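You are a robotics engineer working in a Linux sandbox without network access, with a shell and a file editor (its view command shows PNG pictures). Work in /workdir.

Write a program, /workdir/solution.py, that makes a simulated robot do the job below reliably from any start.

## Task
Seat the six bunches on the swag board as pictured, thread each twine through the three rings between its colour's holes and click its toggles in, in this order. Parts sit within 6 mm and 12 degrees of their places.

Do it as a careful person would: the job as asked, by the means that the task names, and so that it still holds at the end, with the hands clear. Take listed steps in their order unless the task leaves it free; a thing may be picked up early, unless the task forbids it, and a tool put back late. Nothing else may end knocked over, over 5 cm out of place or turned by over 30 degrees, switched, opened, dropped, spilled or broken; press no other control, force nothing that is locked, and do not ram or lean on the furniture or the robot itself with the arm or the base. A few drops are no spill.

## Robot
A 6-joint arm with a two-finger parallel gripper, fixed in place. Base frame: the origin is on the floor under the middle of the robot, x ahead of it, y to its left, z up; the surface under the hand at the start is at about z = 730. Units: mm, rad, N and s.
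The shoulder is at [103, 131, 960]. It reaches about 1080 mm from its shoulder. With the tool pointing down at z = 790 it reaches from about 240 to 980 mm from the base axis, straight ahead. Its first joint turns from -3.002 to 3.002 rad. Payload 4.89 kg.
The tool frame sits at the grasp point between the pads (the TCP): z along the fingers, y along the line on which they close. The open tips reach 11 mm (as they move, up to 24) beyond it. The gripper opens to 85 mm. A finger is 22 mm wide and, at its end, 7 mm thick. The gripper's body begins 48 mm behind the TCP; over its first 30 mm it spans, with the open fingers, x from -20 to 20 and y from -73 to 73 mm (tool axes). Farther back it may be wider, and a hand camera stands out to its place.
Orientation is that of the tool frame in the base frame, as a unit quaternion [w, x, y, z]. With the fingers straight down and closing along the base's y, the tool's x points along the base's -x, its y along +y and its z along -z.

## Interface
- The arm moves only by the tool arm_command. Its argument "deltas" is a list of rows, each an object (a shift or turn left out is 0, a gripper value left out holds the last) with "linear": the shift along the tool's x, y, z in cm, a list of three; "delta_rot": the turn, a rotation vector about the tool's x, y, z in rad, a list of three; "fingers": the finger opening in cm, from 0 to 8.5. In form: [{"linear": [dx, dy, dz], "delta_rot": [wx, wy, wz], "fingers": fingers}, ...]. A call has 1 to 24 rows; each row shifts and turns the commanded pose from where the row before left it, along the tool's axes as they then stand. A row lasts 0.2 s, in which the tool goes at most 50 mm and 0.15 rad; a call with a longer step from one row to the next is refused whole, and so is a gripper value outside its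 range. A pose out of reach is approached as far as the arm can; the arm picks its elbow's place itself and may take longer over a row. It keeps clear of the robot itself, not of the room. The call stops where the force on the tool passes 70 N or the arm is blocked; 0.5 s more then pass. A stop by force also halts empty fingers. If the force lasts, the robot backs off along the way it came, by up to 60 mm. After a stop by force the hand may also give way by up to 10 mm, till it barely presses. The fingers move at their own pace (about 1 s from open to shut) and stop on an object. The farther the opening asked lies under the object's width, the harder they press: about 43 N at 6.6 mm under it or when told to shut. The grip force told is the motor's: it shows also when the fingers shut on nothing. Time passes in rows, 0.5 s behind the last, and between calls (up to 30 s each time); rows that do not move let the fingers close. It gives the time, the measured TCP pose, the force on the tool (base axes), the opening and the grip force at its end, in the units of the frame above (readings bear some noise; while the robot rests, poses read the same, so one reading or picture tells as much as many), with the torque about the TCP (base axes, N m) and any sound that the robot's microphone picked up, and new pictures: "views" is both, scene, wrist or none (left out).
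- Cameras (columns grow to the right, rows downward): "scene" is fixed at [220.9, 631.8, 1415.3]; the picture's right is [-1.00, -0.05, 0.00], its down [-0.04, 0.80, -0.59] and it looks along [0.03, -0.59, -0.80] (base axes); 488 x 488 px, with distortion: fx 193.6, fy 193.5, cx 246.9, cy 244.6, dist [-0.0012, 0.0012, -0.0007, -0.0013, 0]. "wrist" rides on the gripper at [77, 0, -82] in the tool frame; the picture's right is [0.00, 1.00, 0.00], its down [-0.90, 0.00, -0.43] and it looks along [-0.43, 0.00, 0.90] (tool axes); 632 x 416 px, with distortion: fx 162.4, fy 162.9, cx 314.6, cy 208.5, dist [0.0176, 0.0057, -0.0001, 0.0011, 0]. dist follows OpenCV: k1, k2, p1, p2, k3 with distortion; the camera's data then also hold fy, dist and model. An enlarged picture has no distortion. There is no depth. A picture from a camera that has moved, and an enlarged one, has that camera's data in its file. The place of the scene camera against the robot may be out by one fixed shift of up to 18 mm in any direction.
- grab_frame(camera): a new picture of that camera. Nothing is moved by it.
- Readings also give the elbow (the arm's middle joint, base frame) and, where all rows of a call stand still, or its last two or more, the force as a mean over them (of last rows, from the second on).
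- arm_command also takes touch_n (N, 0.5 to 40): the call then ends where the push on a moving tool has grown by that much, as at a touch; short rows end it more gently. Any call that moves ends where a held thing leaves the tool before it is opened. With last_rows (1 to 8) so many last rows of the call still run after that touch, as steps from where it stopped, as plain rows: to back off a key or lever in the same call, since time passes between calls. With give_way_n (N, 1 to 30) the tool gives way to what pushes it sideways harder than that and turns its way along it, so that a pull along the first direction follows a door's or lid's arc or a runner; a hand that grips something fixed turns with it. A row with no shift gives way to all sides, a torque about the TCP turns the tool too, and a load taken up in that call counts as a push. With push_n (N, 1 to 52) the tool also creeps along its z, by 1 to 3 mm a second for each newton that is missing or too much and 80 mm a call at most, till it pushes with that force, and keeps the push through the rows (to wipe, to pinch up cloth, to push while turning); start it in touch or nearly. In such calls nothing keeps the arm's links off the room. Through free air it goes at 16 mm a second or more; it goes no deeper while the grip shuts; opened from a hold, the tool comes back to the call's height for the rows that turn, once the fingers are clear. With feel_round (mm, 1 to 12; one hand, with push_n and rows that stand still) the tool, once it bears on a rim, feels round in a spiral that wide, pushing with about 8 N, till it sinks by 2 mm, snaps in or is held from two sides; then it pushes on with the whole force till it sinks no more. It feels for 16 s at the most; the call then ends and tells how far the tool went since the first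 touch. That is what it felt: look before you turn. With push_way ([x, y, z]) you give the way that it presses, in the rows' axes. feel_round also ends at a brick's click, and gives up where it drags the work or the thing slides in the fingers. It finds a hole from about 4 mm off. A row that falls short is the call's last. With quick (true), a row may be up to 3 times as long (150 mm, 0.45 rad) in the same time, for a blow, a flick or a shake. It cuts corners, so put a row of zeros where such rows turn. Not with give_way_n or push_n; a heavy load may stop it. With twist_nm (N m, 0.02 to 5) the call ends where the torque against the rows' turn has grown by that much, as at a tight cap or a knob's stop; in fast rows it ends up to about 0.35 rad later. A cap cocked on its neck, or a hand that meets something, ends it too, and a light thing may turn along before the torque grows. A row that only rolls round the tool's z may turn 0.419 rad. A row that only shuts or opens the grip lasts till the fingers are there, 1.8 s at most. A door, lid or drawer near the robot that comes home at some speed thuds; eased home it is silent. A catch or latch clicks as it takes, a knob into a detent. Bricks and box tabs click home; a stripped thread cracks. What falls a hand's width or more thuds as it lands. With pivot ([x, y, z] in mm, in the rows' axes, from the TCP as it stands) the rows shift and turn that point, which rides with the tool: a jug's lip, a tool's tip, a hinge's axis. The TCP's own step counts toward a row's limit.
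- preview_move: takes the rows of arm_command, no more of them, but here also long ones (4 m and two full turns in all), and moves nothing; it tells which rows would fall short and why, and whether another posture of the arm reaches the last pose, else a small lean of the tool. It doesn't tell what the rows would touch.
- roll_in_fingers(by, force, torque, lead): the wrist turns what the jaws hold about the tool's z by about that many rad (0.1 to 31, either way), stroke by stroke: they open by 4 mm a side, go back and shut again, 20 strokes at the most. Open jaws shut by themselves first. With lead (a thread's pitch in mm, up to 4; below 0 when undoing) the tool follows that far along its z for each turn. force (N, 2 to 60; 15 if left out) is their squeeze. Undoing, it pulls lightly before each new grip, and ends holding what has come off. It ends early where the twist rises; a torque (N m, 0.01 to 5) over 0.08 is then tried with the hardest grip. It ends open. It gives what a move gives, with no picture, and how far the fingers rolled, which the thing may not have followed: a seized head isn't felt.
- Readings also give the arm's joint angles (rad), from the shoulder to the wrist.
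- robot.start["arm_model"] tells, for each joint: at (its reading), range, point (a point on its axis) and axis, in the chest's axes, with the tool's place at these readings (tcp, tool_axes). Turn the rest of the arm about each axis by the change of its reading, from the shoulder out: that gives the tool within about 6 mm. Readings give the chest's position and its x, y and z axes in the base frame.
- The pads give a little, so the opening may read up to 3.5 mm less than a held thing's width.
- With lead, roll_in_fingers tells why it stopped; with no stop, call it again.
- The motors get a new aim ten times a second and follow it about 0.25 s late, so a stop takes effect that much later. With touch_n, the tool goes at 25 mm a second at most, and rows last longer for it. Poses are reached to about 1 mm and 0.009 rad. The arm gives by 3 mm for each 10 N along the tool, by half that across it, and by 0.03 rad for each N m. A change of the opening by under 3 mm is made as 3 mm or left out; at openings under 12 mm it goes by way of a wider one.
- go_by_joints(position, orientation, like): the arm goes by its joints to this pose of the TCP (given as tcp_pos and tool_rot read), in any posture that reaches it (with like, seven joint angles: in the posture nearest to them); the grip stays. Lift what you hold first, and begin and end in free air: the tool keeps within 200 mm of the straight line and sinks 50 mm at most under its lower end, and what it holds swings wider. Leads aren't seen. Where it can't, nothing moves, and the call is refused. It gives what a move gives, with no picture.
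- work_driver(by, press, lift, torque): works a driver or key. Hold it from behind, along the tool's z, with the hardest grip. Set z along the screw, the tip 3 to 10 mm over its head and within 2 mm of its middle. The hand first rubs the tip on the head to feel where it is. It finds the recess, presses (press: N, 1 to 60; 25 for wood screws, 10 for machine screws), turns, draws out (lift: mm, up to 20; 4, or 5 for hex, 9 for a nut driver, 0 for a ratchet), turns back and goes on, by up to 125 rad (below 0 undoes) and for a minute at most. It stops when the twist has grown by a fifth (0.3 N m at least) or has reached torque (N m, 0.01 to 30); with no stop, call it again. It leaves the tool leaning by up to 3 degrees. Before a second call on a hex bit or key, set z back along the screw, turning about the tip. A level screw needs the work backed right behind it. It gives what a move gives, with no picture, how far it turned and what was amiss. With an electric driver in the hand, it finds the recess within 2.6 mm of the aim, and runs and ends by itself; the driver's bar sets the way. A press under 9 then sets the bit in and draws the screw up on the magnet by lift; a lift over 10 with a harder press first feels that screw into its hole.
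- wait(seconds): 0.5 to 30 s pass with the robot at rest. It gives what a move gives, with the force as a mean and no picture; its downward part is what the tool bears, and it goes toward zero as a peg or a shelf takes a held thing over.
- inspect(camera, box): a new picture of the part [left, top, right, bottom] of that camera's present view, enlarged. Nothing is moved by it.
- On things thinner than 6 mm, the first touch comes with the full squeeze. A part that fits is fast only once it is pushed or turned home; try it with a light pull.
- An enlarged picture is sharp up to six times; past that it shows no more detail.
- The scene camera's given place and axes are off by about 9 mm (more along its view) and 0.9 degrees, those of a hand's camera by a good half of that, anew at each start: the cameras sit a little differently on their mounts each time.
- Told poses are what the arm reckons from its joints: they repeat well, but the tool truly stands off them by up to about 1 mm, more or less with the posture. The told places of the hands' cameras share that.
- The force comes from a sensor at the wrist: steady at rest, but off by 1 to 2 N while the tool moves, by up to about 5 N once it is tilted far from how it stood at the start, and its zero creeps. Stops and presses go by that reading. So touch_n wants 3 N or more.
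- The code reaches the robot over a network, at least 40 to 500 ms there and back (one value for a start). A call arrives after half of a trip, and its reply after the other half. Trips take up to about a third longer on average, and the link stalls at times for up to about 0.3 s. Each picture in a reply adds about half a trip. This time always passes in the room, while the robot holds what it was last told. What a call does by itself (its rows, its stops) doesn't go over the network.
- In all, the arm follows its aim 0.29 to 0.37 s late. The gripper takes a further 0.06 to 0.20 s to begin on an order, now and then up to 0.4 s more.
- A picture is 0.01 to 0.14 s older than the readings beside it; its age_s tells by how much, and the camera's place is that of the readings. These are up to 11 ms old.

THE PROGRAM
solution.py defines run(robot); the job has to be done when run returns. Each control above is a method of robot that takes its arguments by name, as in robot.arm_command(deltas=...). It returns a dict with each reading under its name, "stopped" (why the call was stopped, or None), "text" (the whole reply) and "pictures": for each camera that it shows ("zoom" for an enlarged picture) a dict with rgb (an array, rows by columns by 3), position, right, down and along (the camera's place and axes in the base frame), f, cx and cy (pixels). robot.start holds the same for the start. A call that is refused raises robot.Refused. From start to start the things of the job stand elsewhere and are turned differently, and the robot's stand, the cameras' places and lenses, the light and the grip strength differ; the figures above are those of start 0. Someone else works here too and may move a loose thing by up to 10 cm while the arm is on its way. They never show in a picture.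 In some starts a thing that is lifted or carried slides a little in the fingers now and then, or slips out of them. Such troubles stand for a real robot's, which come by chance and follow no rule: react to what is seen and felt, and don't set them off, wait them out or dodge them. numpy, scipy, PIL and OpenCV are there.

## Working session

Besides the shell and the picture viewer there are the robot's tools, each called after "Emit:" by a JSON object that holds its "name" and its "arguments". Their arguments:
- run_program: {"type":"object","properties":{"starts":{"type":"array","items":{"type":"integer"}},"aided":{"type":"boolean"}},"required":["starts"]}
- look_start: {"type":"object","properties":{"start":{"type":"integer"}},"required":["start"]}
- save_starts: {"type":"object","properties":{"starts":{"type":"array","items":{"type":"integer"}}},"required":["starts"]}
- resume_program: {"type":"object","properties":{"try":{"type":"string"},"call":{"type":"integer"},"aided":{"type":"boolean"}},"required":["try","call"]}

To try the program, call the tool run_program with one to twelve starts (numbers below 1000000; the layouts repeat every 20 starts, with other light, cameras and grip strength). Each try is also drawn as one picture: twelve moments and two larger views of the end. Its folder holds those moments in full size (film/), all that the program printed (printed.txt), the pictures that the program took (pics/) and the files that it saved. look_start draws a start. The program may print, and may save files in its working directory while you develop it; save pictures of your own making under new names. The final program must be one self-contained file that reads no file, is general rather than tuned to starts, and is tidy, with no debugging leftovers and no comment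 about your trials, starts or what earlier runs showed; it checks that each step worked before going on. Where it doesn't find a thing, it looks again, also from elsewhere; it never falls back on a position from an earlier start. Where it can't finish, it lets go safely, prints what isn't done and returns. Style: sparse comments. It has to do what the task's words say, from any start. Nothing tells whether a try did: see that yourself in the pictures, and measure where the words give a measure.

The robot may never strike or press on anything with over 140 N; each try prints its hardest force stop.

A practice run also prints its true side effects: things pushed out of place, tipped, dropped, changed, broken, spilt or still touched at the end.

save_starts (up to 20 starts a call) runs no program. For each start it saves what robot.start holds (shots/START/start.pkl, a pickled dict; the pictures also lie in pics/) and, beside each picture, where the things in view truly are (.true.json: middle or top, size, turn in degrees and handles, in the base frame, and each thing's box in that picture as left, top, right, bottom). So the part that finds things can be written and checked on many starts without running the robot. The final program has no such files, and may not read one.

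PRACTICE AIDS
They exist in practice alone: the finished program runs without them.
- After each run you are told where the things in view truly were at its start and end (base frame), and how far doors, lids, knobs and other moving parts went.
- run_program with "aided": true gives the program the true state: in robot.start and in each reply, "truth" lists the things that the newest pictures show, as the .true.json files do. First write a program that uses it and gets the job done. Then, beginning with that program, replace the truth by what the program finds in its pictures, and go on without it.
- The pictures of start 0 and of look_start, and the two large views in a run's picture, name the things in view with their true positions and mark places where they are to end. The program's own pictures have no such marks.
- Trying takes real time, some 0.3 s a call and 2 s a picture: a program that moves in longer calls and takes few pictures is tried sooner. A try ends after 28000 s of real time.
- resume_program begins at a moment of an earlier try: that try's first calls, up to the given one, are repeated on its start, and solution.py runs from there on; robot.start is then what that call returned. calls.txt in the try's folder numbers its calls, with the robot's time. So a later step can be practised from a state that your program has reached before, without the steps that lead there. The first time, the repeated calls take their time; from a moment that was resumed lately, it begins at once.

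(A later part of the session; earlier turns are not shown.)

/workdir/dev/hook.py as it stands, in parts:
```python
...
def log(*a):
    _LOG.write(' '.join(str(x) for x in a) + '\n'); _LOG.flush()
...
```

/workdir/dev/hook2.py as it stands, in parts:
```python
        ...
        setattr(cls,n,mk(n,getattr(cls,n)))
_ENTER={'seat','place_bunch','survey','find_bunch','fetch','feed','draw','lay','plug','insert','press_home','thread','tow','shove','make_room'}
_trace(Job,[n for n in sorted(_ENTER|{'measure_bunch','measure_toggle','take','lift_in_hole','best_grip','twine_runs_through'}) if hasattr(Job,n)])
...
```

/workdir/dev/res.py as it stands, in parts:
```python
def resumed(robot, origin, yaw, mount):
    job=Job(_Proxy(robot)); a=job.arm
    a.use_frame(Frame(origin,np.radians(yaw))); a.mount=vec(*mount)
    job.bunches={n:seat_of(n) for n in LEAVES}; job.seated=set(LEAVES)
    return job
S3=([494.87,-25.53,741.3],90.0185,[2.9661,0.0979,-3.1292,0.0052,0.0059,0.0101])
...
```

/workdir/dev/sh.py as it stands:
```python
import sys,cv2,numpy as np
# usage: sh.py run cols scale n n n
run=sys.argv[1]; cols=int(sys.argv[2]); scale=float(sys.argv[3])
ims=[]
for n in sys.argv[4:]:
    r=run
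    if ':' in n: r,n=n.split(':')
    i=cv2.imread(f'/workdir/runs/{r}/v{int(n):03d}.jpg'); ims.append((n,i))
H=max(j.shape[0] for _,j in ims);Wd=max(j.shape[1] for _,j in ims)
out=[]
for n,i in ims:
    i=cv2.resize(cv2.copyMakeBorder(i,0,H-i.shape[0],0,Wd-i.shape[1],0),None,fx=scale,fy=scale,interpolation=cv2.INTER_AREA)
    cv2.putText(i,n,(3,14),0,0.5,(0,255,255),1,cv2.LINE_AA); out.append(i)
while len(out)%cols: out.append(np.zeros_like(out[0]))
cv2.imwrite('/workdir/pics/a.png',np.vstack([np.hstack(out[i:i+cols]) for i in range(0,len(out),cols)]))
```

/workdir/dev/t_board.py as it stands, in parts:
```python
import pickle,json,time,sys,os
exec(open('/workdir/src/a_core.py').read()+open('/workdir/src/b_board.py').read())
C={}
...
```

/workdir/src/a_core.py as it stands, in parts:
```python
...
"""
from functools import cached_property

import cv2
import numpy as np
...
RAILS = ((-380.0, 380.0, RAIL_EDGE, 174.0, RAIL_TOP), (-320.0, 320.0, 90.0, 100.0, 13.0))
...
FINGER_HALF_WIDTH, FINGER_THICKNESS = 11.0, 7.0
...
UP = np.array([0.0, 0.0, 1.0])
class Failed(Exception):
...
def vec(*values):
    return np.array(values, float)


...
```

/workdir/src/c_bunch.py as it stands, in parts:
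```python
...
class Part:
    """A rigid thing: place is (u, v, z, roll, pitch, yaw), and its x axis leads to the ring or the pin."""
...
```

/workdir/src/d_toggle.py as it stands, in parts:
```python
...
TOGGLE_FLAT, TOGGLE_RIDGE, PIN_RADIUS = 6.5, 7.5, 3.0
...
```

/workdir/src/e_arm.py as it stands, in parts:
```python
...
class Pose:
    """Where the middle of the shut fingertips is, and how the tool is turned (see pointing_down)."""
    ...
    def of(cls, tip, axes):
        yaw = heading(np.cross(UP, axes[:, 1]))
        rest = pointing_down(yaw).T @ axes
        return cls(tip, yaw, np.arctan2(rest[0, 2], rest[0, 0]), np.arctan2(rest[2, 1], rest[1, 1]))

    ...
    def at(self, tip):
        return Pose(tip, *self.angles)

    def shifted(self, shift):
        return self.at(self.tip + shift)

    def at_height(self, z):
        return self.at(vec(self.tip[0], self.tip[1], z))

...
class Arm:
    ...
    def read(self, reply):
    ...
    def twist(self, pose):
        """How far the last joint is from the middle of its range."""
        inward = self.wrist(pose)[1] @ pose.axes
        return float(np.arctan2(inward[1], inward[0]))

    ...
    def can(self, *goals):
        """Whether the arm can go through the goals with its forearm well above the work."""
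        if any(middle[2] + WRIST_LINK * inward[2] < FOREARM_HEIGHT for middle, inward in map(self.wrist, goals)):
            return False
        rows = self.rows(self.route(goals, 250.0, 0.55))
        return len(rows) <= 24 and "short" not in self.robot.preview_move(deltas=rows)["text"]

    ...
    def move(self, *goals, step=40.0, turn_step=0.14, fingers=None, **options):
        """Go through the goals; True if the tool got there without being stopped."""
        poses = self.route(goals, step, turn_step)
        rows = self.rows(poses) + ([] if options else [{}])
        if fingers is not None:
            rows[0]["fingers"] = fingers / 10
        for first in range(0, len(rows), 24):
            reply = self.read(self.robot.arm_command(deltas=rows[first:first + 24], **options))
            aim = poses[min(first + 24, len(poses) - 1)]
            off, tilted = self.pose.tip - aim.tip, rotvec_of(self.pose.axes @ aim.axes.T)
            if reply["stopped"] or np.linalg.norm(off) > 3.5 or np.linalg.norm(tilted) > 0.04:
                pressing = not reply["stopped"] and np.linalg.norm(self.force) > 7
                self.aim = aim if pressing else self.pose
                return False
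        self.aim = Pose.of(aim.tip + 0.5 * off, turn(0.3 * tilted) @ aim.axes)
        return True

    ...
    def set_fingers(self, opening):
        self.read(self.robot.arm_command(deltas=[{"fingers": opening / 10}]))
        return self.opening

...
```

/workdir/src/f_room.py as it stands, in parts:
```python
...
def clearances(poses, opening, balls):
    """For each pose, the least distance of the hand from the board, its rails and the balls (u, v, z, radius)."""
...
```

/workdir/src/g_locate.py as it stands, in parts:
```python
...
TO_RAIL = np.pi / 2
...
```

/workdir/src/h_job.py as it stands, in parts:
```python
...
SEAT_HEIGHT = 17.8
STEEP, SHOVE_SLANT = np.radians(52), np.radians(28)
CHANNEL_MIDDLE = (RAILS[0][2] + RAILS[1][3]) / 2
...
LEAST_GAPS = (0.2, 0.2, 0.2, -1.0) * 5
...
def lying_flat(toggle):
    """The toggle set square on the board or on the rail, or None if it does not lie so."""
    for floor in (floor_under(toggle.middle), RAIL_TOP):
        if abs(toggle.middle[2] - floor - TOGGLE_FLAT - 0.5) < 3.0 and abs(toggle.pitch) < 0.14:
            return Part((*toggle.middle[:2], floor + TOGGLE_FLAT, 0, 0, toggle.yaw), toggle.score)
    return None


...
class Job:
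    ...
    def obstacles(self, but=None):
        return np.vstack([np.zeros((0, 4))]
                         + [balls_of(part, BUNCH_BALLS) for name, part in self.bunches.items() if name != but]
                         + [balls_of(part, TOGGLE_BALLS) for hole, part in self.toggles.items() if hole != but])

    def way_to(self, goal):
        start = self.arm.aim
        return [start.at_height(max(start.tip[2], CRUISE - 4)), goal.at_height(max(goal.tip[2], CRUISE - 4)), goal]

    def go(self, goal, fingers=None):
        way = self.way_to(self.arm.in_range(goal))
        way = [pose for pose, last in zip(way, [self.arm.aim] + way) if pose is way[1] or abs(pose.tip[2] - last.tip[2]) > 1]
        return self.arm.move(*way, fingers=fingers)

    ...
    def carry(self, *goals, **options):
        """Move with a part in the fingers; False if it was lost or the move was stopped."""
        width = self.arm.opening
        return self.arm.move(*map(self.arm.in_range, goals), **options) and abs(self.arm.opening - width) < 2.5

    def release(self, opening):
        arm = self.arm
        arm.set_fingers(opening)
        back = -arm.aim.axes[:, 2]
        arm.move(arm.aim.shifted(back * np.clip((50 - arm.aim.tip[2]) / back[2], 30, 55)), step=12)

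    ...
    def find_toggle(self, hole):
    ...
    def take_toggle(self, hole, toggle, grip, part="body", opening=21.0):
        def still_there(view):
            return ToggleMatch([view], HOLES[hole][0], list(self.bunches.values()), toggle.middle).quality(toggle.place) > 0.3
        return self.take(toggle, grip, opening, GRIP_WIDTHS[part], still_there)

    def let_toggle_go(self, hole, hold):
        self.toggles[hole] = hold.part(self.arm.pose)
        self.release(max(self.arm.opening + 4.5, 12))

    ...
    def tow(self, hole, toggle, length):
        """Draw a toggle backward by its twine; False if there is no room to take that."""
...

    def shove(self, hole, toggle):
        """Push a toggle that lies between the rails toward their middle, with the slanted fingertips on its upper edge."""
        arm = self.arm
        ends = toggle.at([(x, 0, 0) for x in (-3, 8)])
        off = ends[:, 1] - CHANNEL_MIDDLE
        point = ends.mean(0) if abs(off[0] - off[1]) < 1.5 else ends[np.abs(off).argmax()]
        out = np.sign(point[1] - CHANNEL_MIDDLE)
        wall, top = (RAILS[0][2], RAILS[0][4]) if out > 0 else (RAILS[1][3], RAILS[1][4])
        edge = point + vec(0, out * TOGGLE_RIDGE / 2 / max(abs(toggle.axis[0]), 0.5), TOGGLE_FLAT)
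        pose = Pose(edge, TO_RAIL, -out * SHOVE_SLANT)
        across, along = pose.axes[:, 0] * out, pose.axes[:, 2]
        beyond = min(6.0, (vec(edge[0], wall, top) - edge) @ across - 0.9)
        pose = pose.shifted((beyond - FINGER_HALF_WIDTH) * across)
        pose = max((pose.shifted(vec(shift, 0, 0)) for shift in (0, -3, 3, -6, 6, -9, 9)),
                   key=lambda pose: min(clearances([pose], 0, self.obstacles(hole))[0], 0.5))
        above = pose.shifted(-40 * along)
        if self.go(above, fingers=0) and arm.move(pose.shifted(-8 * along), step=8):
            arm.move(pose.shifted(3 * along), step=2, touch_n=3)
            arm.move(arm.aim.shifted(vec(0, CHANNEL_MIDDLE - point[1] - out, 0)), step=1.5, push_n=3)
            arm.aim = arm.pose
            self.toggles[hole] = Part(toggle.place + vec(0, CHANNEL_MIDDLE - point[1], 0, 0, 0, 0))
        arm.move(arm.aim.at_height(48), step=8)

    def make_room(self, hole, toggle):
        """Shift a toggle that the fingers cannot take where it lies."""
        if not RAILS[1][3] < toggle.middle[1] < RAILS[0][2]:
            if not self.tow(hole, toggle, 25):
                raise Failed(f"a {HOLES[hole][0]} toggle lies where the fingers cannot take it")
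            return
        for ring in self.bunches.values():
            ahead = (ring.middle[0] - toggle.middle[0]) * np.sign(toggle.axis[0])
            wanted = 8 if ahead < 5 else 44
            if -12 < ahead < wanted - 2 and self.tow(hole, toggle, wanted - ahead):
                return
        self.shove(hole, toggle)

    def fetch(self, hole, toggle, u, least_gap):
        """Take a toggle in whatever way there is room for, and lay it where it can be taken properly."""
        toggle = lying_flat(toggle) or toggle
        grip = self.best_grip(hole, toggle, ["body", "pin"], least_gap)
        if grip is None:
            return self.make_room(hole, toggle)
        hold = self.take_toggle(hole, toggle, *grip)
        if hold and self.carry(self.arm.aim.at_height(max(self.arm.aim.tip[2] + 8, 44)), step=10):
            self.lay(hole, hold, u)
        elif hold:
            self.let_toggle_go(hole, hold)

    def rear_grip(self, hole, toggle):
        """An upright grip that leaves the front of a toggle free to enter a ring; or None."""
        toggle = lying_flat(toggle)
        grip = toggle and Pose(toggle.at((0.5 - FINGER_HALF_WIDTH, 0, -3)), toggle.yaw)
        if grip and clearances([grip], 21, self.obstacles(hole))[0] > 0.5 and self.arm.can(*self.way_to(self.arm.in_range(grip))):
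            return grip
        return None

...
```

```bash
cd /workdir && python3 - <<'E'
s=open('src/h_job.py').read()
a=s.index("    def shove("); b=s.index("    def make_room(")
s=s[:a]+'''    def shove(self, hole, toggle):
        """Push a toggle that lies between the rails toward their middle, with the slanted fingertips on its upper edge."""
        arm, balls = self.arm, self.obstacles(hole)
        ends = toggle.at([(x, 0, 0) for x in (-3, 8)])
        off = ends[:, 1] - CHANNEL_MIDDLE
        point = ends.mean(0) if abs(off[0] - off[1]) < 1.5 else ends[np.abs(off).argmax()]
        out = np.sign(point[1] - CHANNEL_MIDDLE)
        wall, top = (RAILS[0][2], RAILS[0][4]) if out > 0 else (RAILS[1][3], RAILS[1][4])
        edge = point + vec(0, out * TOGGLE_RIDGE / 2 / max(abs(toggle.axis[0]), 0.5), TOGGLE_FLAT)
        push = vec(0, CHANNEL_MIDDLE - point[1], 0)
        for tilt, aside in product(np.radians((-28, 55, 45)), (0, -4, 4, -8, 8)):
            slope = -tilt % (np.pi / 2)
            across = vec(0, out * np.cos(slope), -np.sin(slope))
            corner = edge + across * min(6.0, (vec(edge[0], wall, top) - edge) @ across - 0.9)
            pose = Pose(corner, TO_RAIL, out * tilt)
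            pose = pose.shifted(vec(aside, 0, 0) + FINGER_HALF_WIDTH * np.sign(out * tilt) * pose.axes[:, 0])
            if clearances([pose], 0, balls)[0] > 0.4 and arm.can(*self.way_to(pose)):
                self.go(pose.shifted(9 * UP), fingers=0)
                arm.move(pose.shifted(-3 * UP), step=2, touch_n=3)
                arm.move(arm.aim.shifted(push), step=1.5, push_n=3)
                arm.move(arm.aim.at_height(56), step=8)
                self.toggles[hole] = Part((*(toggle.middle + push), *toggle.place[3:]))
                return True
        return False

'''+s[b:]
a=s.index("    def make_room("); b=s.index("    def fetch(")
s=s[:a]+'''    def make_room(self, hole, toggle):
        """Shift a toggle that the fingers cannot take where it lies."""
        if RAILS[1][3] < toggle.middle[1] < RAILS[0][2]:
            for ring in self.bunches.values():
                ahead = (ring.middle[0] - toggle.middle[0]) * np.sign(toggle.axis[0])
                wanted = 8 if ahead < 5 else 44
                if -12 < ahead < wanted - 2 and self.tow(hole, toggle, wanted - ahead):
                    return
            if self.shove(hole, toggle):
                return
        self.tow(hole, toggle, 20)

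'''+s[b:]
s=s.replace("STEEP, SHOVE_SLANT = np.radians(52), np.radians(28)","STEEP = np.radians(52)")
open('src/h_job.py','w').write(s)
s=open('src/a_core.py').read()
s=s.replace("from functools import cached_property\n","from functools import cached_property\nfrom itertools import product\n")
open('src/a_core.py','w').write(s)
s=open('src/e_arm.py').read()
s=s.replace("""                self.aim = aim if pressing else self.pose
                return False
        self.aim = Pose.of(""","""                self.aim = aim if pressing else self.pose
                return False
        self.aim = self.pose if "push_n" in options else Pose.of(""")
open('src/e_arm.py','w').write(s)
E
dev/mk e10
```

```text
(no output)
```

Emit:
{"name": "resume_program", "arguments": {"try": "016_start3", "call": 238, "aided": true}}

```text
start 3: the program ran to its end; ended at 456 s after 86 calls; force stops 0; side effects: none; picture: runs/019_start3/film.png
truly, at the start (base frame, mm): ringed willow bunch middle [590.0, -78.0, 759.0], turned 90.0 degrees; ringed bud bunch middle [590.0, 132.0, 759.0], turned 90.0 degrees; ringed berry bunch middle [590.0, -288.0, 759.0], turned 90.0 degrees; ringed fern bunch middle [590.0, 238.0, 759.0], turned 90.0 degrees; ringed heather bunch middle [590.0, -182.0, 759.0], turned 90.0 degrees; ringed eucalyptus bunch middle [590.0, 28.0, 759.0], turned 90.0 degrees; red twine middle [495.0, -390.0, 743.0]; red toggle middle [633.0, -412.0, 747.0], turned 90.0 degrees; red toggle middle [633.0, -368.0, 747.0], turned 90.0 degrees; blue twine middle [495.0, 340.0, 743.0]; blue toggle middle [633.0, 362.0, 747.0], turned 90.0 degrees; blue toggle middle [633.0, 318.0, 747.0], turned 90.0 degrees; swag board middle [495.0, -25.0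, 743.0], turned 90.0 degrees
truly, at the end (base frame, mm): ringed willow bunch middle [419.0, -301.0, 759.0], turned 90.0 degrees; ringed bud bunch middle [421.0, -210.0, 759.0], turned 91.0 degrees; ringed berry bunch middle [420.0, -121.0, 759.0], turned 89.0 degrees; ringed fern bunch middle [419.0, 70.0, 759.0], turned 90.0 degrees; ringed heather bunch middle [419.0, 159.0, 759.0], turned 90.0 degrees; ringed eucalyptus bunch middle [420.0, 249.0, 759.0], turned 90.0 degrees; red twine middle [437.0, -291.0, 746.0]; red toggle middle [634.0, -412.0, 747.0], turned 90.0 degrees; red toggle middle [367.0, -70.0, 747.0], turned -168.0 degrees; blue twine middle [495.0, 340.0, 743.0]; swag board middle [495.0, -25.0, 743.0], turned 90.0 degrees
FAILED no
```

```bash
cd /workdir && dev/lg 019_start3 | grep -v -E "make_room|>> #[0-9]+ fetch" | cut -c1-150
```

```text
<< #4 measure_toggle = [-49.2 126.6 8.2] r-18 p0.2 y14.2 s0.93 | red toggle err [-0.4 -1.2 2.5] 105 90
<< #4 best_grip = None
>> #4 shove 1 [-49.2 126.6 6.5] r0 p0.0 y14.2 s0.93
CANNOT Pose([-41.5 127.7 15.5],[ 90. -28. 0.])
CANNOT Pose([-45.5 127.7 15.5],[ 90. -28. 0.])
CANNOT Pose([-37.5 127.7 15.5],[ 90. -28. 0.])
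CANNOT Pose([-49.5 127.7 15.5],[ 90. -28. 0.])
CANNOT Pose([-33.5 127.7 15.5],[ 90. -28. 0.])
#12 move [-41.5 142.6 16.3] [90. 55. 0.] err [-0.5 -0.1 4.3] F [ 1.6 -1.3 2. ] o 0.0 STOP row 7: touch 358.7
#13 move [-42. 134.6 20.5] [90. 55. 0.] err [0.6 5.2 0.8] F [ 2.9 2.7 11.7] o 0.0 STOP None 360.7
#14 move [-42. 134.6 56. ] [90. 55. 0.] err [ 0.2 3.2 -1.9] F [ 1. -1.6 1.1] o 0.0 STOP None 362.6
<< #14 shove = True
<< #18 measure_toggle = [-49.3 126.6 8.3] r-18 p-0.3 y14.4 s0.95 | red toggle err [-0.5 -1.2 2.6] 104 90
<< #18 best_grip = None
>> #18 shove 1 [-49.3 126.6 6.5] r0 p0.0 y14.4 s0.95
CANNOT Pose([-41.5 127.7 15.5],[ 90. -28. 0.])
CANNOT Pose([-45.5 127.7 15.5],[ 90. -28. 0.])
CANNOT Pose([-37.5 127.7 15.5],[ 90. -28. 0.])
CANNOT Pose([-49.5 127.7 15.5],[ 90. -28. 0.])
CANNOT Pose([-33.5 127.7 15.5],[ 90. -28. 0.])
#26 move [-41.5 142.6 16.3] [90. 55. 0.] err [-0.3 0.3 4.2] F [ 1.2 -1.9 1.8] o 0.0 STOP row 6: touch 377.4
#27 move [-41.8 135.1 20.5] [90. 55. 0.] err [0.6 4.4 0.3] F [ 2.6 4.2 14.8] o 0.0 STOP None 379.4
#28 move [-41.8 135.1 56. ] [90. 55. 0.] err [ 0.1 2.3 -2.8] F [ 0.9 -2.1 1.2] o 0.0 STOP None 381.3
<< #28 shove = True
<< #32 measure_toggle = [-49.5 126.2 8. ] r-19 p-1.1 y13.2 s0.96 | red toggle err [-0.7 -1.7 2.2] 104 90
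<< #32 best_grip = None
>> #32 shove 1 [-49.5 126.2 6.5] r0 p0.0 y13.2 s0.96
CANNOT Pose([-41.7 127.4 15.3],[ 90. -28. 0.])
CANNOT Pose([-45.7 127.4 15.3],[ 90. -28. 0.])
CANNOT Pose([-37.7 127.4 15.3],[ 90. -28. 0.])
CANNOT Pose([-49.7 127.4 15.3],[ 90. -28. 0.])
CANNOT Pose([-33.7 127.4 15.3],[ 90. -28. 0.])
#40 move [-41.7 142.4 16. ] [90. 55. 0.] err [-0.2 0.3 4.1] F [ 2.3 -1.7 2.6] o 0.0 STOP row 6: touch 396.1
#41 move [-41.9 135.5 20.1] [90. 55. -0.] err [0.8 3.7 0.8] F [ 3.1 1.8 12.1] o 0.0 STOP None 397.9
<< #42 shove = True
<< #46 measure_toggle = [-49.7 126. 7.8] r-19 p-1.3 y12.3 s0.95 | red toggle err [-0.8 -0.9 2. ] 103 90
<< #46 best_grip = None
>> #46 shove 1 [-49.7 126. 6.5] r0 p0.0 y12.3 s0.95
CANNOT Pose([-41.8 127.2 15.3],[ 90. -28. 0.])
CANNOT Pose([-45.8 127.2 15.3],[ 90. -28. 0.])
CANNOT Pose([-37.8 127.2 15.3],[ 90. -28. 0.])
CANNOT Pose([-49.8 127.2 15.3],[ 90. -28. 0.])
CANNOT Pose([-33.8 127.2 15.3],[ 90. -28. 0.])
#54 move [-41.8 142.3 15.9] [90. 55. 0.] err [-0.6 0.5 3.5] F [ 1.8 -1.8 1.5] o 0.0 STOP row 6: touch 415.0
<< #56 shove = True
<< #60 measure_toggle = [-49.4 125.9 8. ] r-19 p-0.2 y12.5 s0.95 | red toggle err [-0.6 -1. 2.3] 103 90
<< #60 best_grip = None
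>> #60 shove 1 [-49.4 125.9 6.5] r0 p0.0 y12.5 s0.95
CANNOT Pose([-41.6 127.1 15.3],[ 90. -28. 0.])
CANNOT Pose([-45.6 127.1 15.3],[ 90. -28. 0.])
CANNOT Pose([-37.6 127.1 15.3],[ 90. -28. 0.])
CANNOT Pose([-49.6 127.1 15.3],[ 90. -28. 0.])
CANNOT Pose([-33.6 127.1 15.3],[ 90. -28. 0.])
#68 move [-41.6 142.3 15.9] [90. 55. 0.] err [-0.2 0. 4. ] F [ 1.7 -1.5 2.5] o 0.0 STOP row 6: touch 433.4
#69 move [-41.9 135.4 19.9] [90. 55. 0.] err [0.4 4.7 0.3] F [ 2.3 3.3 10.7] o 0.0 STOP None 435.2
<< #70 shove = True
<< #74 measure_toggle = [-49.6 125.6 8. ] r-19 p-1.0 y11.8 s0.95 | red toggle err [-0.7 -1.3 2.2] 102 90
<< #74 best_grip = None
>> #74 shove 1 [-49.6 125.6 6.5] r0 p0.0 y11.8 s0.95
CANNOT Pose([-41.7 126.7 15.3],[ 90. -28. 0.])
CANNOT Pose([-45.7 126.7 15.3],[ 90. -28. 0.])
CANNOT Pose([-37.7 126.7 15.3],[ 90. -28. 0.])
CANNOT Pose([-49.7 126.7 15.3],[ 90. -28. 0.])
CANNOT Pose([-33.7 126.7 15.3],[ 90. -28. 0.])
#82 move [-41.7 142.2 15.7] [90. 55. 0.] err [-0.2 0.3 3.5] F [ 1.3 -1.2 2.5] o 0.0 STOP row 6: touch 451.8
#83 move [-42. 136. 19.2] [90. 55. -0.] err [0.3 4.6 0.7] F [ 1.8 3. 10.7] o 0.0 STOP None 453.6
#84 move [-42. 136. 56.] [90. 55. -0.] err [-0.3 2.7 -2.6] F [ 1.1 -1.6 1.2] o 0.0 STOP None 455.5
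<< #84 shove = True
FAILED no
```

```bash
cd /workdir && python3 - <<'E'
s=open('src/h_job.py').read()
s=s.replace("arm.move(arm.aim.shifted(push), step=1.5, push_n=3)","arm.move(arm.aim.shifted(push - 0.8 * UP), step=1.5, touch_n=15)")
s=s.replace("""        for tilt, aside in product(np.radians((-28, 55, 45)), (0, -4, 4, -8, 8)):
""","""        for tilt in np.radians((-28, 55, 45)):
""")
s=s.replace("""            pose = pose.shifted(vec(aside, 0, 0) + FINGER_HALF_WIDTH * np.sign(out * tilt) * pose.axes[:, 0])
            if clearances([pose], 0, balls)[0] > 0.4 and arm.can(*self.way_to(pose)):
""","""            poses = [pose.shifted(vec(aside, 0, 0) + FINGER_HALF_WIDTH * np.sign(out * tilt) * pose.axes[:, 0])
                     for aside in (0, -4, 4, -8, 8)]
            pose = next((pose for pose, gap in zip(poses, clearances(poses, 0, balls)) if gap > 0.4), None)
            if pose and arm.can(*self.way_to(pose)):
""")
open('src/h_job.py','w').write(s)
s=open('src/a_core.py').read()
s=s.replace("from itertools import product\n","")
open('src/a_core.py','w').write(s)
s=open('src/e_arm.py').read()
s=s.replace("""self.pose if "push_n" in options else ""","")
open('src/e_arm.py','w').write(s)
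E
dev/mk e10
```

```text
(no output)
```

Emit:
{"name": "resume_program", "arguments": {"try": "016_start3", "call": 238, "aided": true}}

```text
start 3: the program ran to its end; ended at 637 s after 188 calls; force stops 0; side effects: none; picture: runs/020_start3/film.png
truly, at the start (base frame, mm): ringed willow bunch middle [590.0, -78.0, 759.0], turned 90.0 degrees; ringed bud bunch middle [590.0, 132.0, 759.0], turned 90.0 degrees; ringed berry bunch middle [590.0, -288.0, 759.0], turned 90.0 degrees; ringed fern bunch middle [590.0, 238.0, 759.0], turned 90.0 degrees; ringed heather bunch middle [590.0, -182.0, 759.0], turned 90.0 degrees; ringed eucalyptus bunch middle [590.0, 28.0, 759.0], turned 90.0 degrees; red twine middle [495.0, -390.0, 743.0]; red toggle middle [633.0, -412.0, 747.0], turned 90.0 degrees; red toggle middle [633.0, -368.0, 747.0], turned 90.0 degrees; blue twine middle [495.0, 340.0, 743.0]; blue toggle middle [633.0, 362.0, 747.0], turned 90.0 degrees; blue toggle middle [633.0, 318.0, 747.0], turned 90.0 degrees; swag board middle [495.0, -25.0, 743.0], turned 90.0 degrees
truly, at the end (base frame, mm): ringed willow bunch middle [419.0, -301.0, 759.0], turned 89.0 degrees; ringed bud bunch middle [421.0, -210.0, 759.0], turned 91.0 degrees; ringed berry bunch middle [420.0, -121.0, 759.0], turned 89.0 degrees; ringed fern bunch middle [419.0, 70.0, 759.0], turned 90.0 degrees; ringed heather bunch middle [419.0, 159.0, 759.0], turned 90.0 degrees; ringed eucalyptus bunch middle [419.0, 249.0, 759.0], turned 90.0 degrees; red twine middle [435.0, -283.0, 746.0]; red toggle middle [630.0, -411.0, 747.0], turned 81.0 degrees; red toggle middle [378.0, -75.0, 747.0], turned 174.0 degrees; swag board middle [495.0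, -25.0, 743.0], turned 90.0 degrees
FAILED no
```

```bash
cd /workdir && dev/lg 020_start3 | grep -v -E "make_room|>> #[0-9]+ fetch|CANNOT|= True|= None" | cut -c1-150
```

```text
<< #4 measure_toggle = [-49.3 126.5 8. ] r-19 p0.7 y14.0 s0.94 | red toggle err [-0.5 -1.3 2.3] 105 90
>> #4 shove 1 [-49.3 126.5 6.5] r0 p0.0 y14.0 s0.94
#8 move [-41.6 142.6 16.3] [90. 55. 0.] err [-0.4 -0.3 4.2] F [ 1.1 -1.2 1.4] o 0.0 STOP row 7: touch 358.5
<< #14 measure_toggle = [-49.4 126.6 8. ] r-18 p-0.1 y14.5 s0.96 | red toggle err [-0.6 -1.2 2.3] 105 90
>> #14 shove 1 [-49.4 126.6 6.5] r0 p0.0 y14.5 s0.96
#18 move [-41.6 142.6 16.3] [90. 55. 0.] err [-0.3 -0.2 4.2] F [ 1.5 -1.2 1.8] o 0.0 STOP row 6: touch 377.0
<< #24 measure_toggle = [-49.2 126.5 8.1] r-19 p-1.3 y14.0 s0.96 | red toggle err [-0.4 -1.3 2.3] 104 90
>> #24 shove 1 [-49.2 126.5 6.5] r0 p0.0 y14.0 s0.96
#28 move [-41.5 142.6 16.3] [90. 55. 0.] err [-0.2 -0. 4.2] F [ 1.9 -1.7 1.6] o 0.0 STOP row 6: touch 395.4
<< #34 measure_toggle = [-48.7 122.2 6.3] r-3 p1.0 y13.6 s0.99 | red toggle err [-0.9 -0.6 -0.3] 104 90
<< #35 best_grip = [Pose([-21.7 128.6 7.3],[13.6 24. 16. ]), pin, 12.00]
#38 move [-21.7 128.6 7.3] [14. 24. 16.] err [0.4 0.2 0.3] F [ 1.4 -0.2 1.1] o 12.0 STOP row 9: touch 412.8
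<< #39 take = Hold([-26.2 0. -10.3],24)
>> #40 lay 1 Hold([-26.2 0. -10.3],24) -51
<< #52 measure_toggle = [-55.5 157.2 22.5] r0 p0.2 y52.3 s0.99 | red toggle err [-0.4 -1.1 0.9] 142 90
DROP -50 133.3 0
<< #57 take = Hold([10.7 0. -3.3],-0)
<< #64 measure_toggle = [-47. 133.3 8.3] r-11 p-1.2 y-1.7 s0.96 | red toggle err [-1.1 -0.7 2.5] 88 90
>> #64 shove 1 [-47. 133.3 6.5] r0 p0.0 y-1.7 s0.96
#68 move [-44.5 144.1 18.5] [90. 55. 0.] err [-0.6 -0.3 2.8] F [ 1.5 -1.5 2.4] o 0.0 STOP row 7: touch 450.9
<< #74 measure_toggle = [-47.2 125.7 7.6] r-19 p0.2 y-2.1 s0.97 | red toggle err [-1.3 -1.3 1.9] 88 90
>> #74 shove 1 [-47.2 125.7 6.5] r0 p0.0 y-2.1 s0.97
#78 move [-44.7 140.6 15.6] [90. 55. 0.] err [0.1 0.2 3.1] F [ 1.3 -1.5 2.5] o 0.0 STOP row 7: touch 470.9
<< #84 measure_toggle = [-47.3 125.5 8. ] r-21 p0.4 y-1.6 s0.95 | red toggle err [-1.3 -0.5 2.3] 88 90
>> #84 shove 1 [-47.3 125.5 6.5] r0 p0.0 y-1.6 s0.95
#88 move [-44.8 140.4 15.6] [90. 55. 0.] err [-0.5 0.6 3. ] F [ 1.8 -1.8 1.8] o 0.0 STOP row 7: touch 489.8
<< #94 measure_toggle = [-47.2 125.4 8.5] r-20 p-0.8 y-1.7 s0.95 | red toggle err [-1.2 -0.6 2.7] 88 90
<< #95 best_grip = [Pose([-20.1 125.3 4.1],[-1.7 0. 16. ]), pin, 12.00]
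<< #99 take = Hold([-26.9 0. -2.4],0)
>> #100 lay 1 Hold([-26.9 0. -2.4],0) -51
#107 move [-24.1 156.5 20.5] [0. 0. 0.] err [-0.1 -0.2 0.6] F [ 0.1 -0.2 0.9] o 5.5 STOP row 3: touch 513.9
<< #113 measure_toggle = [-51. 153.6 22.4] r0 p2.2 y-0.3 s1.00 | red toggle err [-1.1 -0.3 0.8] 90 90
DROP -50 108 0
<< #118 take = Hold([10.5 0. -3. ],0)
<< #125 measure_toggle = [-55. 109.5 8.2] r14 p-0.6 y-4.6 s0.91 | red toggle err [-1. -0.8 2.5] 84 90
>> #125 shove 1 [-55. 109.5 6.5] r0 p0.0 y-4.6 s0.91
#128 move [-52.5 111.7 13.3] [90. 28. 0.] err [0.2 0.4 2.4] F [ 0.4 -1. 1.1] o 0.0 STOP row 7: touch 542.5
<< #134 measure_toggle = [-54.2 117.2 7.2] r0 p-0.1 y-5.5 s0.94 | red toggle err [-0.3 -0.1 1.5] 84 90
>> #136 shove 1 [-54.2 117.2 6.5] r0 p0.0 y-5.5 s0.94
#139 move [-51.7 117.6 12.3] [90. 28. 0.] err [-0.2 0. 2.4] F [ 1.2 -1.3 2.2] o 0.0 STOP row 6: touch 561.2
<< #145 measure_toggle = [-54.4 116.9 6.8] r-0 p0.9 y-6.0 s0.94 | red toggle err [-0.5 -0.4 1.2] 84 90
>> #146 shove 1 [-54.4 116.9 6.5] r0 p0.0 y-6.0 s0.94
#149 move [-51.9 117.3 12.3] [90. 28. 0.] err [0.2 0.1 2.1] F [ 0.8 -1.2 1.7] o 0.0 STOP row 7: touch 579.1
<< #155 measure_toggle = [-54.5 117.1 6.9] r2 p1.1 y-6.0 s0.94 | red toggle err [-0.6 -0.2 1.3] 84 90
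>> #160 shove 1 [-54.5 117.1 6.5] r0 p0.0 y-6.0 s0.94
#163 move [-52. 117.5 12.3] [90. 28. 0.] err [-0.1 -0.3 2.2] F [ 0.8 -1.3 1.7] o 0.0 STOP row 7: touch 597.4
<< #169 measure_toggle = [-54.3 117. 7. ] r4 p-0.1 y-6.1 s0.95 | red toggle err [-0.3 -0.4 1.3] 84 90
>> #170 shove 1 [-54.3 117. 6.5] r0 p0.0 y-6.1 s0.95
#173 move [-51.8 117.4 12.3] [90. 28. 0.] err [-0. -0.3 1.9] F [ 0.8 -0.6 2.2] o 0.0 STOP row 7: touch 615.3
<< #179 measure_toggle = [-54.3 116.9 7.3] r1 p-1.0 y-5.5 s0.94 | red toggle err [-0.4 -0.4 1.5] 84 90
>> #181 shove 1 [-54.3 116.9 6.5] r0 p0.0 y-5.5 s0.94
#184 move [-51.8 117.3 12.3] [90. 28. 0.] err [-0.5 -0. 2.1] F [ 0.9 -1.4 1.4] o 0.0 STOP row 6: touch 633.1
FAILED no
```

```bash
cd /workdir && python3 - <<'E'
s=open('src/h_job.py').read()
a=s.index("    def shove("); b=s.index("    def fetch(")
s=s[:a]+'''    def roll_over(self, hole, toggle, point):
        """Roll a toggle away from the nearer rail by one facet, with the slanted fingertips on its upper edge."""
        arm, balls = self.arm, self.obstacles(hole)
        out = np.sign(point[1] - CHANNEL_MIDDLE)
        wall, top = (RAILS[0][2], RAILS[0][4]) if out > 0 else (RAILS[1][3], RAILS[1][4])
        edge = point + vec(0, out * TOGGLE_RIDGE / 2 / max(abs(toggle.axis[0]), 0.5), TOGGLE_FLAT)
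        for tilt in np.radians((-28, 55, 45)):
            slope = -tilt % (np.pi / 2)
            across = vec(0, out * np.cos(slope), -np.sin(slope))
            corner = edge + across * min(6.0, (vec(edge[0], wall, top) - edge) @ across - 0.9)
            pose = Pose(corner, TO_RAIL, out * tilt)
            poses = [pose.shifted(vec(aside, 0, 0) + FINGER_HALF_WIDTH * np.sign(out * tilt) * pose.axes[:, 0])
                     for aside in (0, -4, 4, -8, 8)]
            pose = next((pose for pose, gap in zip(poses, clearances(poses, 0, balls)) if gap > 0.4), None)
            if pose and arm.can(*self.way_to(pose)):
                self.go(pose.shifted(9 * UP), fingers=0)
                arm.move(pose.shifted(-3 * UP), step=2, touch_n=3)
                arm.move(arm.aim.shifted(vec(0, -12.5 * out, -0.8)), step=1.5, touch_n=15)
                arm.move(arm.aim.at_height(56), step=8)
                return True
        return False

    def line_up(self, hole, toggle):
        """Close the fingers on a toggle's upper facets, to bring it to the middle between the rails."""
        arm = self.arm
        pose = min((Pose((toggle.at((2.5, 0, 0))[0], CHANNEL_MIDDLE, 10.7), yaw) for yaw in (0, np.pi)),
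                   key=lambda pose: abs(arm.twist(pose)))
        if clearances([pose], 26, self.obstacles(hole))[0] < 0.3:
            return False
        self.go(pose.at_height(22), fingers=26)
        arm.move(pose, step=3, touch_n=4)
        arm.set_fingers(12)
        self.release(18)
        return True

    def make_room(self, hole, toggle):
        """Shift a toggle that the fingers cannot take where it lies."""
        if RAILS[1][3] < toggle.middle[1] < RAILS[0][2]:
            for ring in self.bunches.values():
                ahead = (ring.middle[0] - toggle.middle[0]) * np.sign(toggle.axis[0])
                wanted = 8 if ahead < 5 else 44
                if -12 < ahead < wanted - 2 and self.tow(hole, toggle, wanted - ahead):
                    return
            ends = toggle.at([(x, 0, 0) for x in (-7, 12)])
            off = np.abs(ends[:, 1] - CHANNEL_MIDDLE)
            point = 0.2 * ends[off.argmin()] + 0.8 * ends[off.argmax()] if abs(toggle.axis[1]) > 0.15 else ends.mean(0)
            if off.max() > 6.5 and self.roll_over(hole, toggle, point) or off.max() > 1.5 and self.line_up(hole, toggle):
                return
        self.tow(hole, toggle, 20)

'''+s[b:]
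open('src/h_job.py','w').write(s)
h=open('dev/hook2.py').read()
h=h.replace("'shove','make_room'}","'roll_over','line_up'}")
open('dev/hook2.py','w').write(h)
E
cat > dev/e10.py <<'E'
@guarded
def run(robot):
    job=resumed(robot,*S3); a=job.arm
    job.toggles={1:Part((-49.3,126.5,7.2,0,0,0.25)),0:Part((-386,-134,6.5,0,0,-TO_RAIL))}
    def recover():
        for gap in LEAST_GAPS[:7]:
            t=job.find_toggle(1)
            if t.middle[1]>145 or t.middle[1]<80: return t
            job.fetch(1,t,-51,gap)
        raise Failed('no')
    def dropat(t,u,v,yaw):
        log('DROP',u,v,yaw)
        g=job.rear_grip(1,t); hold=job.take_toggle(1,lying_flat(t),g)
        p=hold.pose(vec(u,v,21),np.radians(yaw))
        job.carry(a.aim.at_height(45),p.at_height(45),p,step=12); job.let_toggle_go(1,hold)
    t=recover()
    dropat(t,-50,108,0); t=recover()
    dropat(t,-50,121,35); t=recover()
    dropat(t,-50,121,55); t=recover()
    dropat(t,-62,124,180); t=recover()
E
dev/mk e10
```

```text
(no output)
```

Emit:
{"name": "resume_program", "arguments": {"try": "016_start3", "call": 238, "aided": true}}

```text
start 3: the program ran to its end; ended at 834 s after 313 calls; force stops 0; side effects: none; picture: runs/021_start3/film.png
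truly, at the start (base frame, mm): ringed willow bunch middle [590.0, -78.0, 759.0], turned 90.0 degrees; ringed bud bunch middle [590.0, 132.0, 759.0], turned 90.0 degrees; ringed berry bunch middle [590.0, -288.0, 759.0], turned 90.0 degrees; ringed fern bunch middle [590.0, 238.0, 759.0], turned 90.0 degrees; ringed heather bunch middle [590.0, -182.0, 759.0], turned 90.0 degrees; ringed eucalyptus bunch middle [590.0, 28.0, 759.0], turned 90.0 degrees; red twine middle [495.0, -390.0, 743.0]; red toggle middle [633.0, -412.0, 747.0], turned 90.0 degrees; red toggle middle [633.0, -368.0, 747.0], turned 90.0 degrees; blue twine middle [495.0, 340.0, 743.0]; blue toggle middle [633.0, 362.0, 747.0], turned 90.0 degrees; blue toggle middle [633.0, 318.0, 747.0], turned 90.0 degrees; swag board middle [495.0, -25.0, 743.0], turned 90.0 degrees
truly, at the end (base frame, mm): ringed willow bunch middle [420.0, -301.0, 759.0], turned 89.0 degrees; ringed bud bunch middle [421.0, -210.0, 759.0], turned 91.0 degrees; ringed berry bunch middle [420.0, -121.0, 759.0], turned 90.0 degrees; ringed fern bunch middle [419.0, 70.0, 759.0], turned 90.0 degrees; ringed heather bunch middle [419.0, 159.0, 759.0], turned 90.0 degrees; red twine middle [428.0, -268.0, 746.0]; red toggle middle [614.0, -406.0, 747.0], turned 68.0 degrees; red toggle middle [364.0, -98.0, 749.0], turned -12.0 degrees; swag board middle [495.0, -25.0, 743.0], turned 90.0 degrees
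FAILED no
```

```bash
cd /workdir && dev/lg 021_start3 | grep -v -E "make_room|>> #[0-9]+ fetch|CANNOT|= True|= None" | cut -c1-130
```

```text
<< #4 measure_toggle = [-49.3 126.5 8.2] r-18 p0.2 y14.1 s0.93 | red toggle err [-0.5 -1.3 2.5] 105 90
>> #4 roll_over 1 [-49.3 126.5 6.5] r0 p0.0 y14.1 s0.93 [-41.4 128.5 6.5]
#8 move [-41.4 142.6 16.3] [90. 55. 0.] err [0.2 0.3 4. ] F [ 1.5 -1. 2.1] o 0.0 STOP row 6: touch 358.7
<< #14 measure_toggle = [-48.5 118.7 7.8] r-10 p-0.9 y12.8 s0.88 | red toggle err [-0.7 -1.1 2.1] 103 90
>> #14 line_up 1 [-48.5 118.7 6.5] r0 p0.0 y12.8 s0.88
#16 move [-46.1 120.7 10.7] [0. 0. 0.] err [-1.1 -0.4 1.6] F [0.2 0.3 0.9] o 26.0 STOP row 4: touch 375.1
<< #23 measure_toggle = [-48.3 118.8 7.5] r-21 p0.7 y12.9 s0.93 | red toggle err [-0.5 -1.1 1.9] 103 90
>> #23 line_up 1 [-48.3 118.8 6.5] r0 p0.0 y12.9 s0.93
<< #32 measure_toggle = [-48.7 119.3 7.7] r-12 p1.6 y8.4 s0.92 | red toggle err [-0.8 -0.9 2.2] 99 90
<< #33 best_grip = [Pose([-21.4 123.6 4.9],[ 8.4 12. 8. ]), pin, 12.00]
<< #37 take = Hold([-27.2 -0. -7. ],12)
>> #38 lay 1 Hold([-27.2 -0. -7. ],12) -51
<< #50 measure_toggle = [-51.9 155.7 22.8] r1 p-0.2 y51.7 s0.99 | red toggle err [-0.7 -1.7 1.1] 142 90
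DROP -50 108 0
<< #55 take = Hold([11. -0. -3.],0)
<< #62 measure_toggle = [-48. 112.5 7.4] r-5 p0.9 y10.5 s0.94 | red toggle err [-1.1 -1.6 1.8] 101 90
>> #62 roll_over 1 [-48. 112.5 6.5] r0 p0.0 y10.5 s0.94 [-51.1 111.9 6.5]
#65 move [-51.1 112.5 12.3] [90. 28. 0.] err [-0.6 0.2 2.3] F [ 1.2 -1.3 1.4] o 0.0 STOP row 7: touch 439.8
#66 move [-51.8 125.3 13.8] [90. 28. -0.] err [-1. -1.6 3.1] F [-2.6 -2.5 8.6] o 0.0 STOP None 442.4
<< #71 measure_toggle = [-49.4 119.9 8.1] r-21 p-0.4 y10.5 s0.96 | red toggle err [-0.5 -1.2 2.3] 101 90
>> #71 line_up 1 [-49.4 119.9 6.5] r0 p0.0 y10.5 s0.96
<< #80 measure_toggle = [-49.4 119.9 8.2] r-21 p-0.7 y10.1 s0.93 | red toggle err [-0.5 -1.2 2.5] 100 90
>> #80 line_up 1 [-49.4 119.9 6.5] r0 p0.0 y10.1 s0.93
<< #89 measure_toggle = [-49.3 119.7 8. ] r-21 p-1.1 y9.8 s0.92 | red toggle err [-0.4 -1.4 2.2] 100 90
<< #90 best_grip = [Pose([-22.7 125. 4.1],[ 9.8 -0. 16. ]), pin, 12.00]
<< #94 take = Hold([-27.4 0. -2.9],0)
>> #95 lay 1 Hold([-27.4 0. -2.9],0) -51
<< #108 measure_toggle = [-50.5 154.2 22.7] r0 p0.5 y0.9 s0.99 | red toggle err [-0.5 -0.6 1. ] 91 90
DROP -50 121 35
<< #113 take = Hold([10.4 0. -3. ],-0)
<< #120 measure_toggle = [-53.8 124.7 6.8] r-10 p1.4 y22.6 s0.94 | red toggle err [-1.2 -1.4 1.3] 113 90
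>> #120 roll_over 1 [-53.8 124.7 6.5] r0 p0.0 y22.6 s0.94 [-46.2 127.9 6.5]
#124 move [-46.2 142.5 16.1] [90. 55. 0.] err [-0.2 -0.3 4.3] F [ 1.8 -1. 1.9] o 0.0 STOP row 7: touch 516.7
<< #130 measure_toggle = [-51.5 116.6 7.2] r-9 p0.6 y20.3 s0.90 | red toggle err [-0.8 -0.7 1.6] 111 90
>> #130 roll_over 1 [-51.5 116.6 6.5] r0 p0.0 y20.3 s0.90 [-54.5 115.5 6.5]
#133 move [-54.5 115.9 12.3] [90. 28. 0.] err [-0.2 -0.1 2.9] F [ 1.1 -1.8 1. ] o 0.0 STOP row 6: touch 534.5
#134 move [-54.7 128.3 14.4] [90. 28. 0.] err [-2. -1.9 2.8] F [-3.5 -3.8 7.8] o 0.0 STOP None 537.1
<< #139 measure_toggle = [-54. 123.7 8. ] r-19 p0.4 y20.4 s0.96 | red toggle err [-0.4 -1.6 2.3] 111 90
>> #139 roll_over 1 [-54. 123.7 6.5] r0 p0.0 y20.4 s0.96 [-46.3 126.5 6.5]
#143 move [-46.3 141.8 15.6] [90. 55. 0.] err [0.4 0.1 4.3] F [ 1.6 -1. 2.1] o 0.0 STOP row 6: touch 552.7
<< #149 measure_toggle = [-52.8 115.5 6.9] r-2 p0.7 y19.7 s0.92 | red toggle err [-1.1 -0.9 1.3] 110 90
<< #150 best_grip = [Pose([-25.2 125.3 7.3],[19.7 24. 8. ]), pin, 12.00]
<< #154 take = Hold([-27. 0. -10.9],24)
>> #155 lay 1 Hold([-27. 0. -10.9],24) -51
#161 move [-34.6 180.5 23.9] [56. 24. 0.] err [-0.1 -0.1 0.1] F [ 1. -0.1 0.8] o 6.0 STOP row 3: touch 577.4
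<< #167 measure_toggle = [-50.7 155.2 22.7] r-1 p-0.4 y54.8 s0.99 | red toggle err [-0.7 -1. 0.9] 145 90
DROP -50 121 55
<< #172 take = Hold([10.5 0. -3. ],0)
<< #179 measure_toggle = [-50.8 121.3 7. ] r-2 p-0.5 y41.4 s0.95 | red toggle err [-1. -1.7 1.3] 132 90
>> #179 roll_over 1 [-50.8 121.3 6.5] r0 p0.0 y41.4 s0.95 [-44.7 126.7 6.5]
#183 move [-44.7 142.4 15.9] [90. 55. 0.] err [-0.8 -0.1 4.6] F [ 1.8 -1.8 1.6] o 0.0 STOP row 7: touch 607.3
#184 move [-45.4 129.8 19.8] [90. 55. 0.] err [2.2 2.9 2. ] F [ 5.6 5.6 11.4] o 0.0 STOP None 609.8
<< #189 measure_toggle = [-53. 114.7 6.6] r-1 p-2.0 y36.2 s0.96 | red toggle err [-0.9 -1.5 0.7] 126 90
>> #189 roll_over 1 [-53. 114.7 6.5] r0 p0.0 y36.2 s0.96 [-55.6 112.8 6.5]
#192 move [-55.6 112.6 12.3] [90. 28. 0.] err [-0.2 0.2 2.7] F [ 0.9 -1.4 1.4] o 0.0 STOP row 6: touch 624.0
<< #198 measure_toggle = [-50.6 121.5 7.7] r-20 p2.1 y27.8 s0.94 | red toggle err [-1.2 -1.3 2.2] 118 90
>> #198 line_up 1 [-50.6 121.5 6.5] r0 p0.0 y27.8 s0.94
<< #207 measure_toggle = [-49. 119.4 7.1] r-3 p-0.3 y7.0 s0.92 | red toggle err [-1.1 -1. 1.4] 97 90
<< #208 best_grip = [Pose([-21.6 122.9 4.9],[ 7. 12. 8.]), pin, 12.00]
<< #212 take = Hold([-26.6 -0. -6.3],12)
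>> #213 lay 1 Hold([-26.6 -0. -6.3],12) -51
<< #225 measure_toggle = [-50.4 155.4 22.4] r-0 p-1.7 y55.7 s0.98 | red toggle err [-0.4 -0.8 0.6] 145 90
DROP -62 124 180
<< #230 take = Hold([10.7 0. -3.4],-0)
<< #237 measure_toggle = [-64.5 129.3 8.8] r27 p2.1 y174.3 s0.96 | red toggle err [ 0.4 -2.2 3.3] -96 90
>> #237 tow 1 [-64.5 129.3 6.5] r0 p0.0 y174.3 s0.96 13.54
<< #237 tow = False
>> #237 roll_over 1 [-64.5 129.3 6.5] r0 p0.0 y174.3 s0.96 [-67. 129.5 6.5]
#241 move [-67. 142.9 16.7] [90. 55. 0.] err [ 0. -0.3 4.2] F [ 1.4 -1.4 3.1] o 0.0 STOP row 7: touch 697.6
<< #247 measure_toggle = [-63.4 131.1 8.6] r23 p0.5 y172.8 s0.97 | red toggle err [ 0.6 -1.2 2.9] -97 90
>> #247 tow 1 [-63.4 131.1 6.5] r0 p0.0 y172.8 s0.97 12.36
<< #247 tow = False
>> #247 roll_over 1 [-63.4 131.1 6.5] r0 p0.0 y172.8 s0.97 [-65.8 131.4 6.5]
#251 move [-65.8 143.5 17.6] [90. 55. 0.] err [-0.1 -0.3 3.8] F [ 1.2 -1.8 2.2] o 0.0 STOP row 7: touch 717.6
<< #257 measure_toggle = [-63.5 130.8 8.9] r26 p2.9 y174.2 s0.96 | red toggle err [ 0.4 -1.7 3.4] -96 90
>> #257 tow 1 [-63.5 130.8 6.5] r0 p0.0 y174.2 s0.96 12.52
<< #257 tow = False
>> #257 roll_over 1 [-63.5 130.8 6.5] r0 p0.0 y174.2 s0.96 [-66. 131. 6.5]
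#261 move [-66. 143.4 17.4] [90. 55. 0.] err [ 0.2 -0.4 3.9] F [ 1.7 -2.1 2.6] o 0.0 STOP row 7: touch 737.7
<< #267 measure_toggle = [-64.7 130.6 8.2] r28 p5.9 y168.6 s0.95 | red toggle err [ 0.4 -2.4 1.9] -103 90
>> #267 tow 1 [-64.7 130.6 6.5] r0 p0.0 y168.6 s0.95 13.67
<< #267 tow = False
>> #267 roll_over 1 [-64.7 130.6 6.5] r0 p0.0 y168.6 s0.95 [-72.7 132.3 6.5]
#271 move [-72.7 143.8 18. ] [90. 55. 0.] err [-0.3 -0.2 4.6] F [ 1.7 -1.4 1.7] o 0.0 STOP row 7: touch 757.9
<< #277 measure_toggle = [-66.4 130. 8. ] r25 p6.5 y163.6 s0.95 | red toggle err [-0.2 -1.6 1.8] -108 90
>> #277 tow 1 [-66.4 130. 6.5] r0 p0.0 y163.6 s0.95 15.38
<< #278 best_grip = [Pose([-37.5 121.9 4. ],[-16.4 -0. 8. ]), twine, 12.00]
<< #290 measure_toggle = [-67.8 129.7 7.7] r-27 p4.2 y168.1 s0.98 | red toggle err [ 0.2 -1.2 0.3] -105 93
>> #290 tow 1 [-67.8 129.7 6.5] r0 p0.0 y168.1 s0.98 16.83
<< #291 best_grip = [Pose([-39.8 124.6 4.1],[-11.9 0. 16. ]), twine, 12.00]
<< #303 measure_toggle = [-68.3 128.8 6.6] r28 p0.2 y168.7 s1.00 | red toggle err [-0.2 -1.2 -1.1] -102 91
>> #303 tow 1 [-68.3 128.8 6.5] r0 p0.0 y168.7 s1.00 17.26
<< #304 best_grip = [Pose([-40.2 123.9 4.1],[-11.3 -0. 16. ]), twine, 12.00]
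FAILED no
```

```bash
cd /workdir && dev/lg 021_start3 '.' | sed -n '/#277 tow/,/#291 best/p' | cut -c1-130; n=$(grep -E "^#(277|281|290) look" runs/021_start3/log.txt | grep -o "v[0-9][0-9][0-9]" | tr -d v | sed 's/^0*//'); python3 dev/sh.py 021_start3 3 0.7 $n
```

```text
>> #277 tow 1 [-66.4 130. 6.5] r0 p0.0 y163.6 s0.95 15.38
<< #278 best_grip = [Pose([-37.5 121.9 4. ],[-16.4 -0. 8. ]), twine, 12.00]
#280 move [-39.2 116. 48. ] [-16. -0. 8.] err [ 0.4 0.1 -0.1] F [-0.1 0.2 -0.1] o 12.0 777.6
#281 look v059 recover/g/fetch/make_room/g/tow/take_toggle/_take2/g/take
#282 move [-37.5 121.9 4. ] [-16. -0. 8.] err [0. 0.5 0.9] F [0.2 1. 1.1] o 11.5 780.3
#283 fingers 0 0.0 25.0 F [ 0.2 -0.3 0.9]
#284 fingers 12.0 12.0 0.0 F [ 0.4 -0.2 1.1]
#285 move [-39.2 116. 48. ] [-16. -0. 8.] err [-0. 0.4 0.7] F [ 0.3 -0. -0.2] o 12.0 784.5
<< #285 take = None
<< #285 tow = True
#287 move [ 2.7 159.8 66. ] [164. 0. 0.] err [ 0.1 -0.5 -0.5] F [ 0.6 -0.4 0.2] o 26.0 791.2
#288 look v060 recover/find_toggle/g/measure_toggle/look_at
#289 move [-27. 67.7 66. ] [164. 0. 0.] err [-0.2 0.2 -0.4] F [-0.4 -0.1 0. ] o 26.0 792.9
#290 look v061 recover/find_toggle/g/measure_toggle/look_at
<< #290 measure_toggle = [-67.8 129.7 7.7] r-27 p4.2 y168.1 s0.98 | red toggle err [ 0.2 -1.2 0.3] -105 93
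>> #290 fetch 1 [-67.8 129.7 7.7] r-27 p4.2 y168.1 s0.98 -51 0.20
<< #290 best_grip = None
>> #290 tow 1 [-67.8 129.7 6.5] r0 p0.0 y168.1 s0.98 16.83
<< #291 best_grip = [Pose([-39.8 124.6 4.1],[-11.9 0. 16. ]), twine, 12.00]
```

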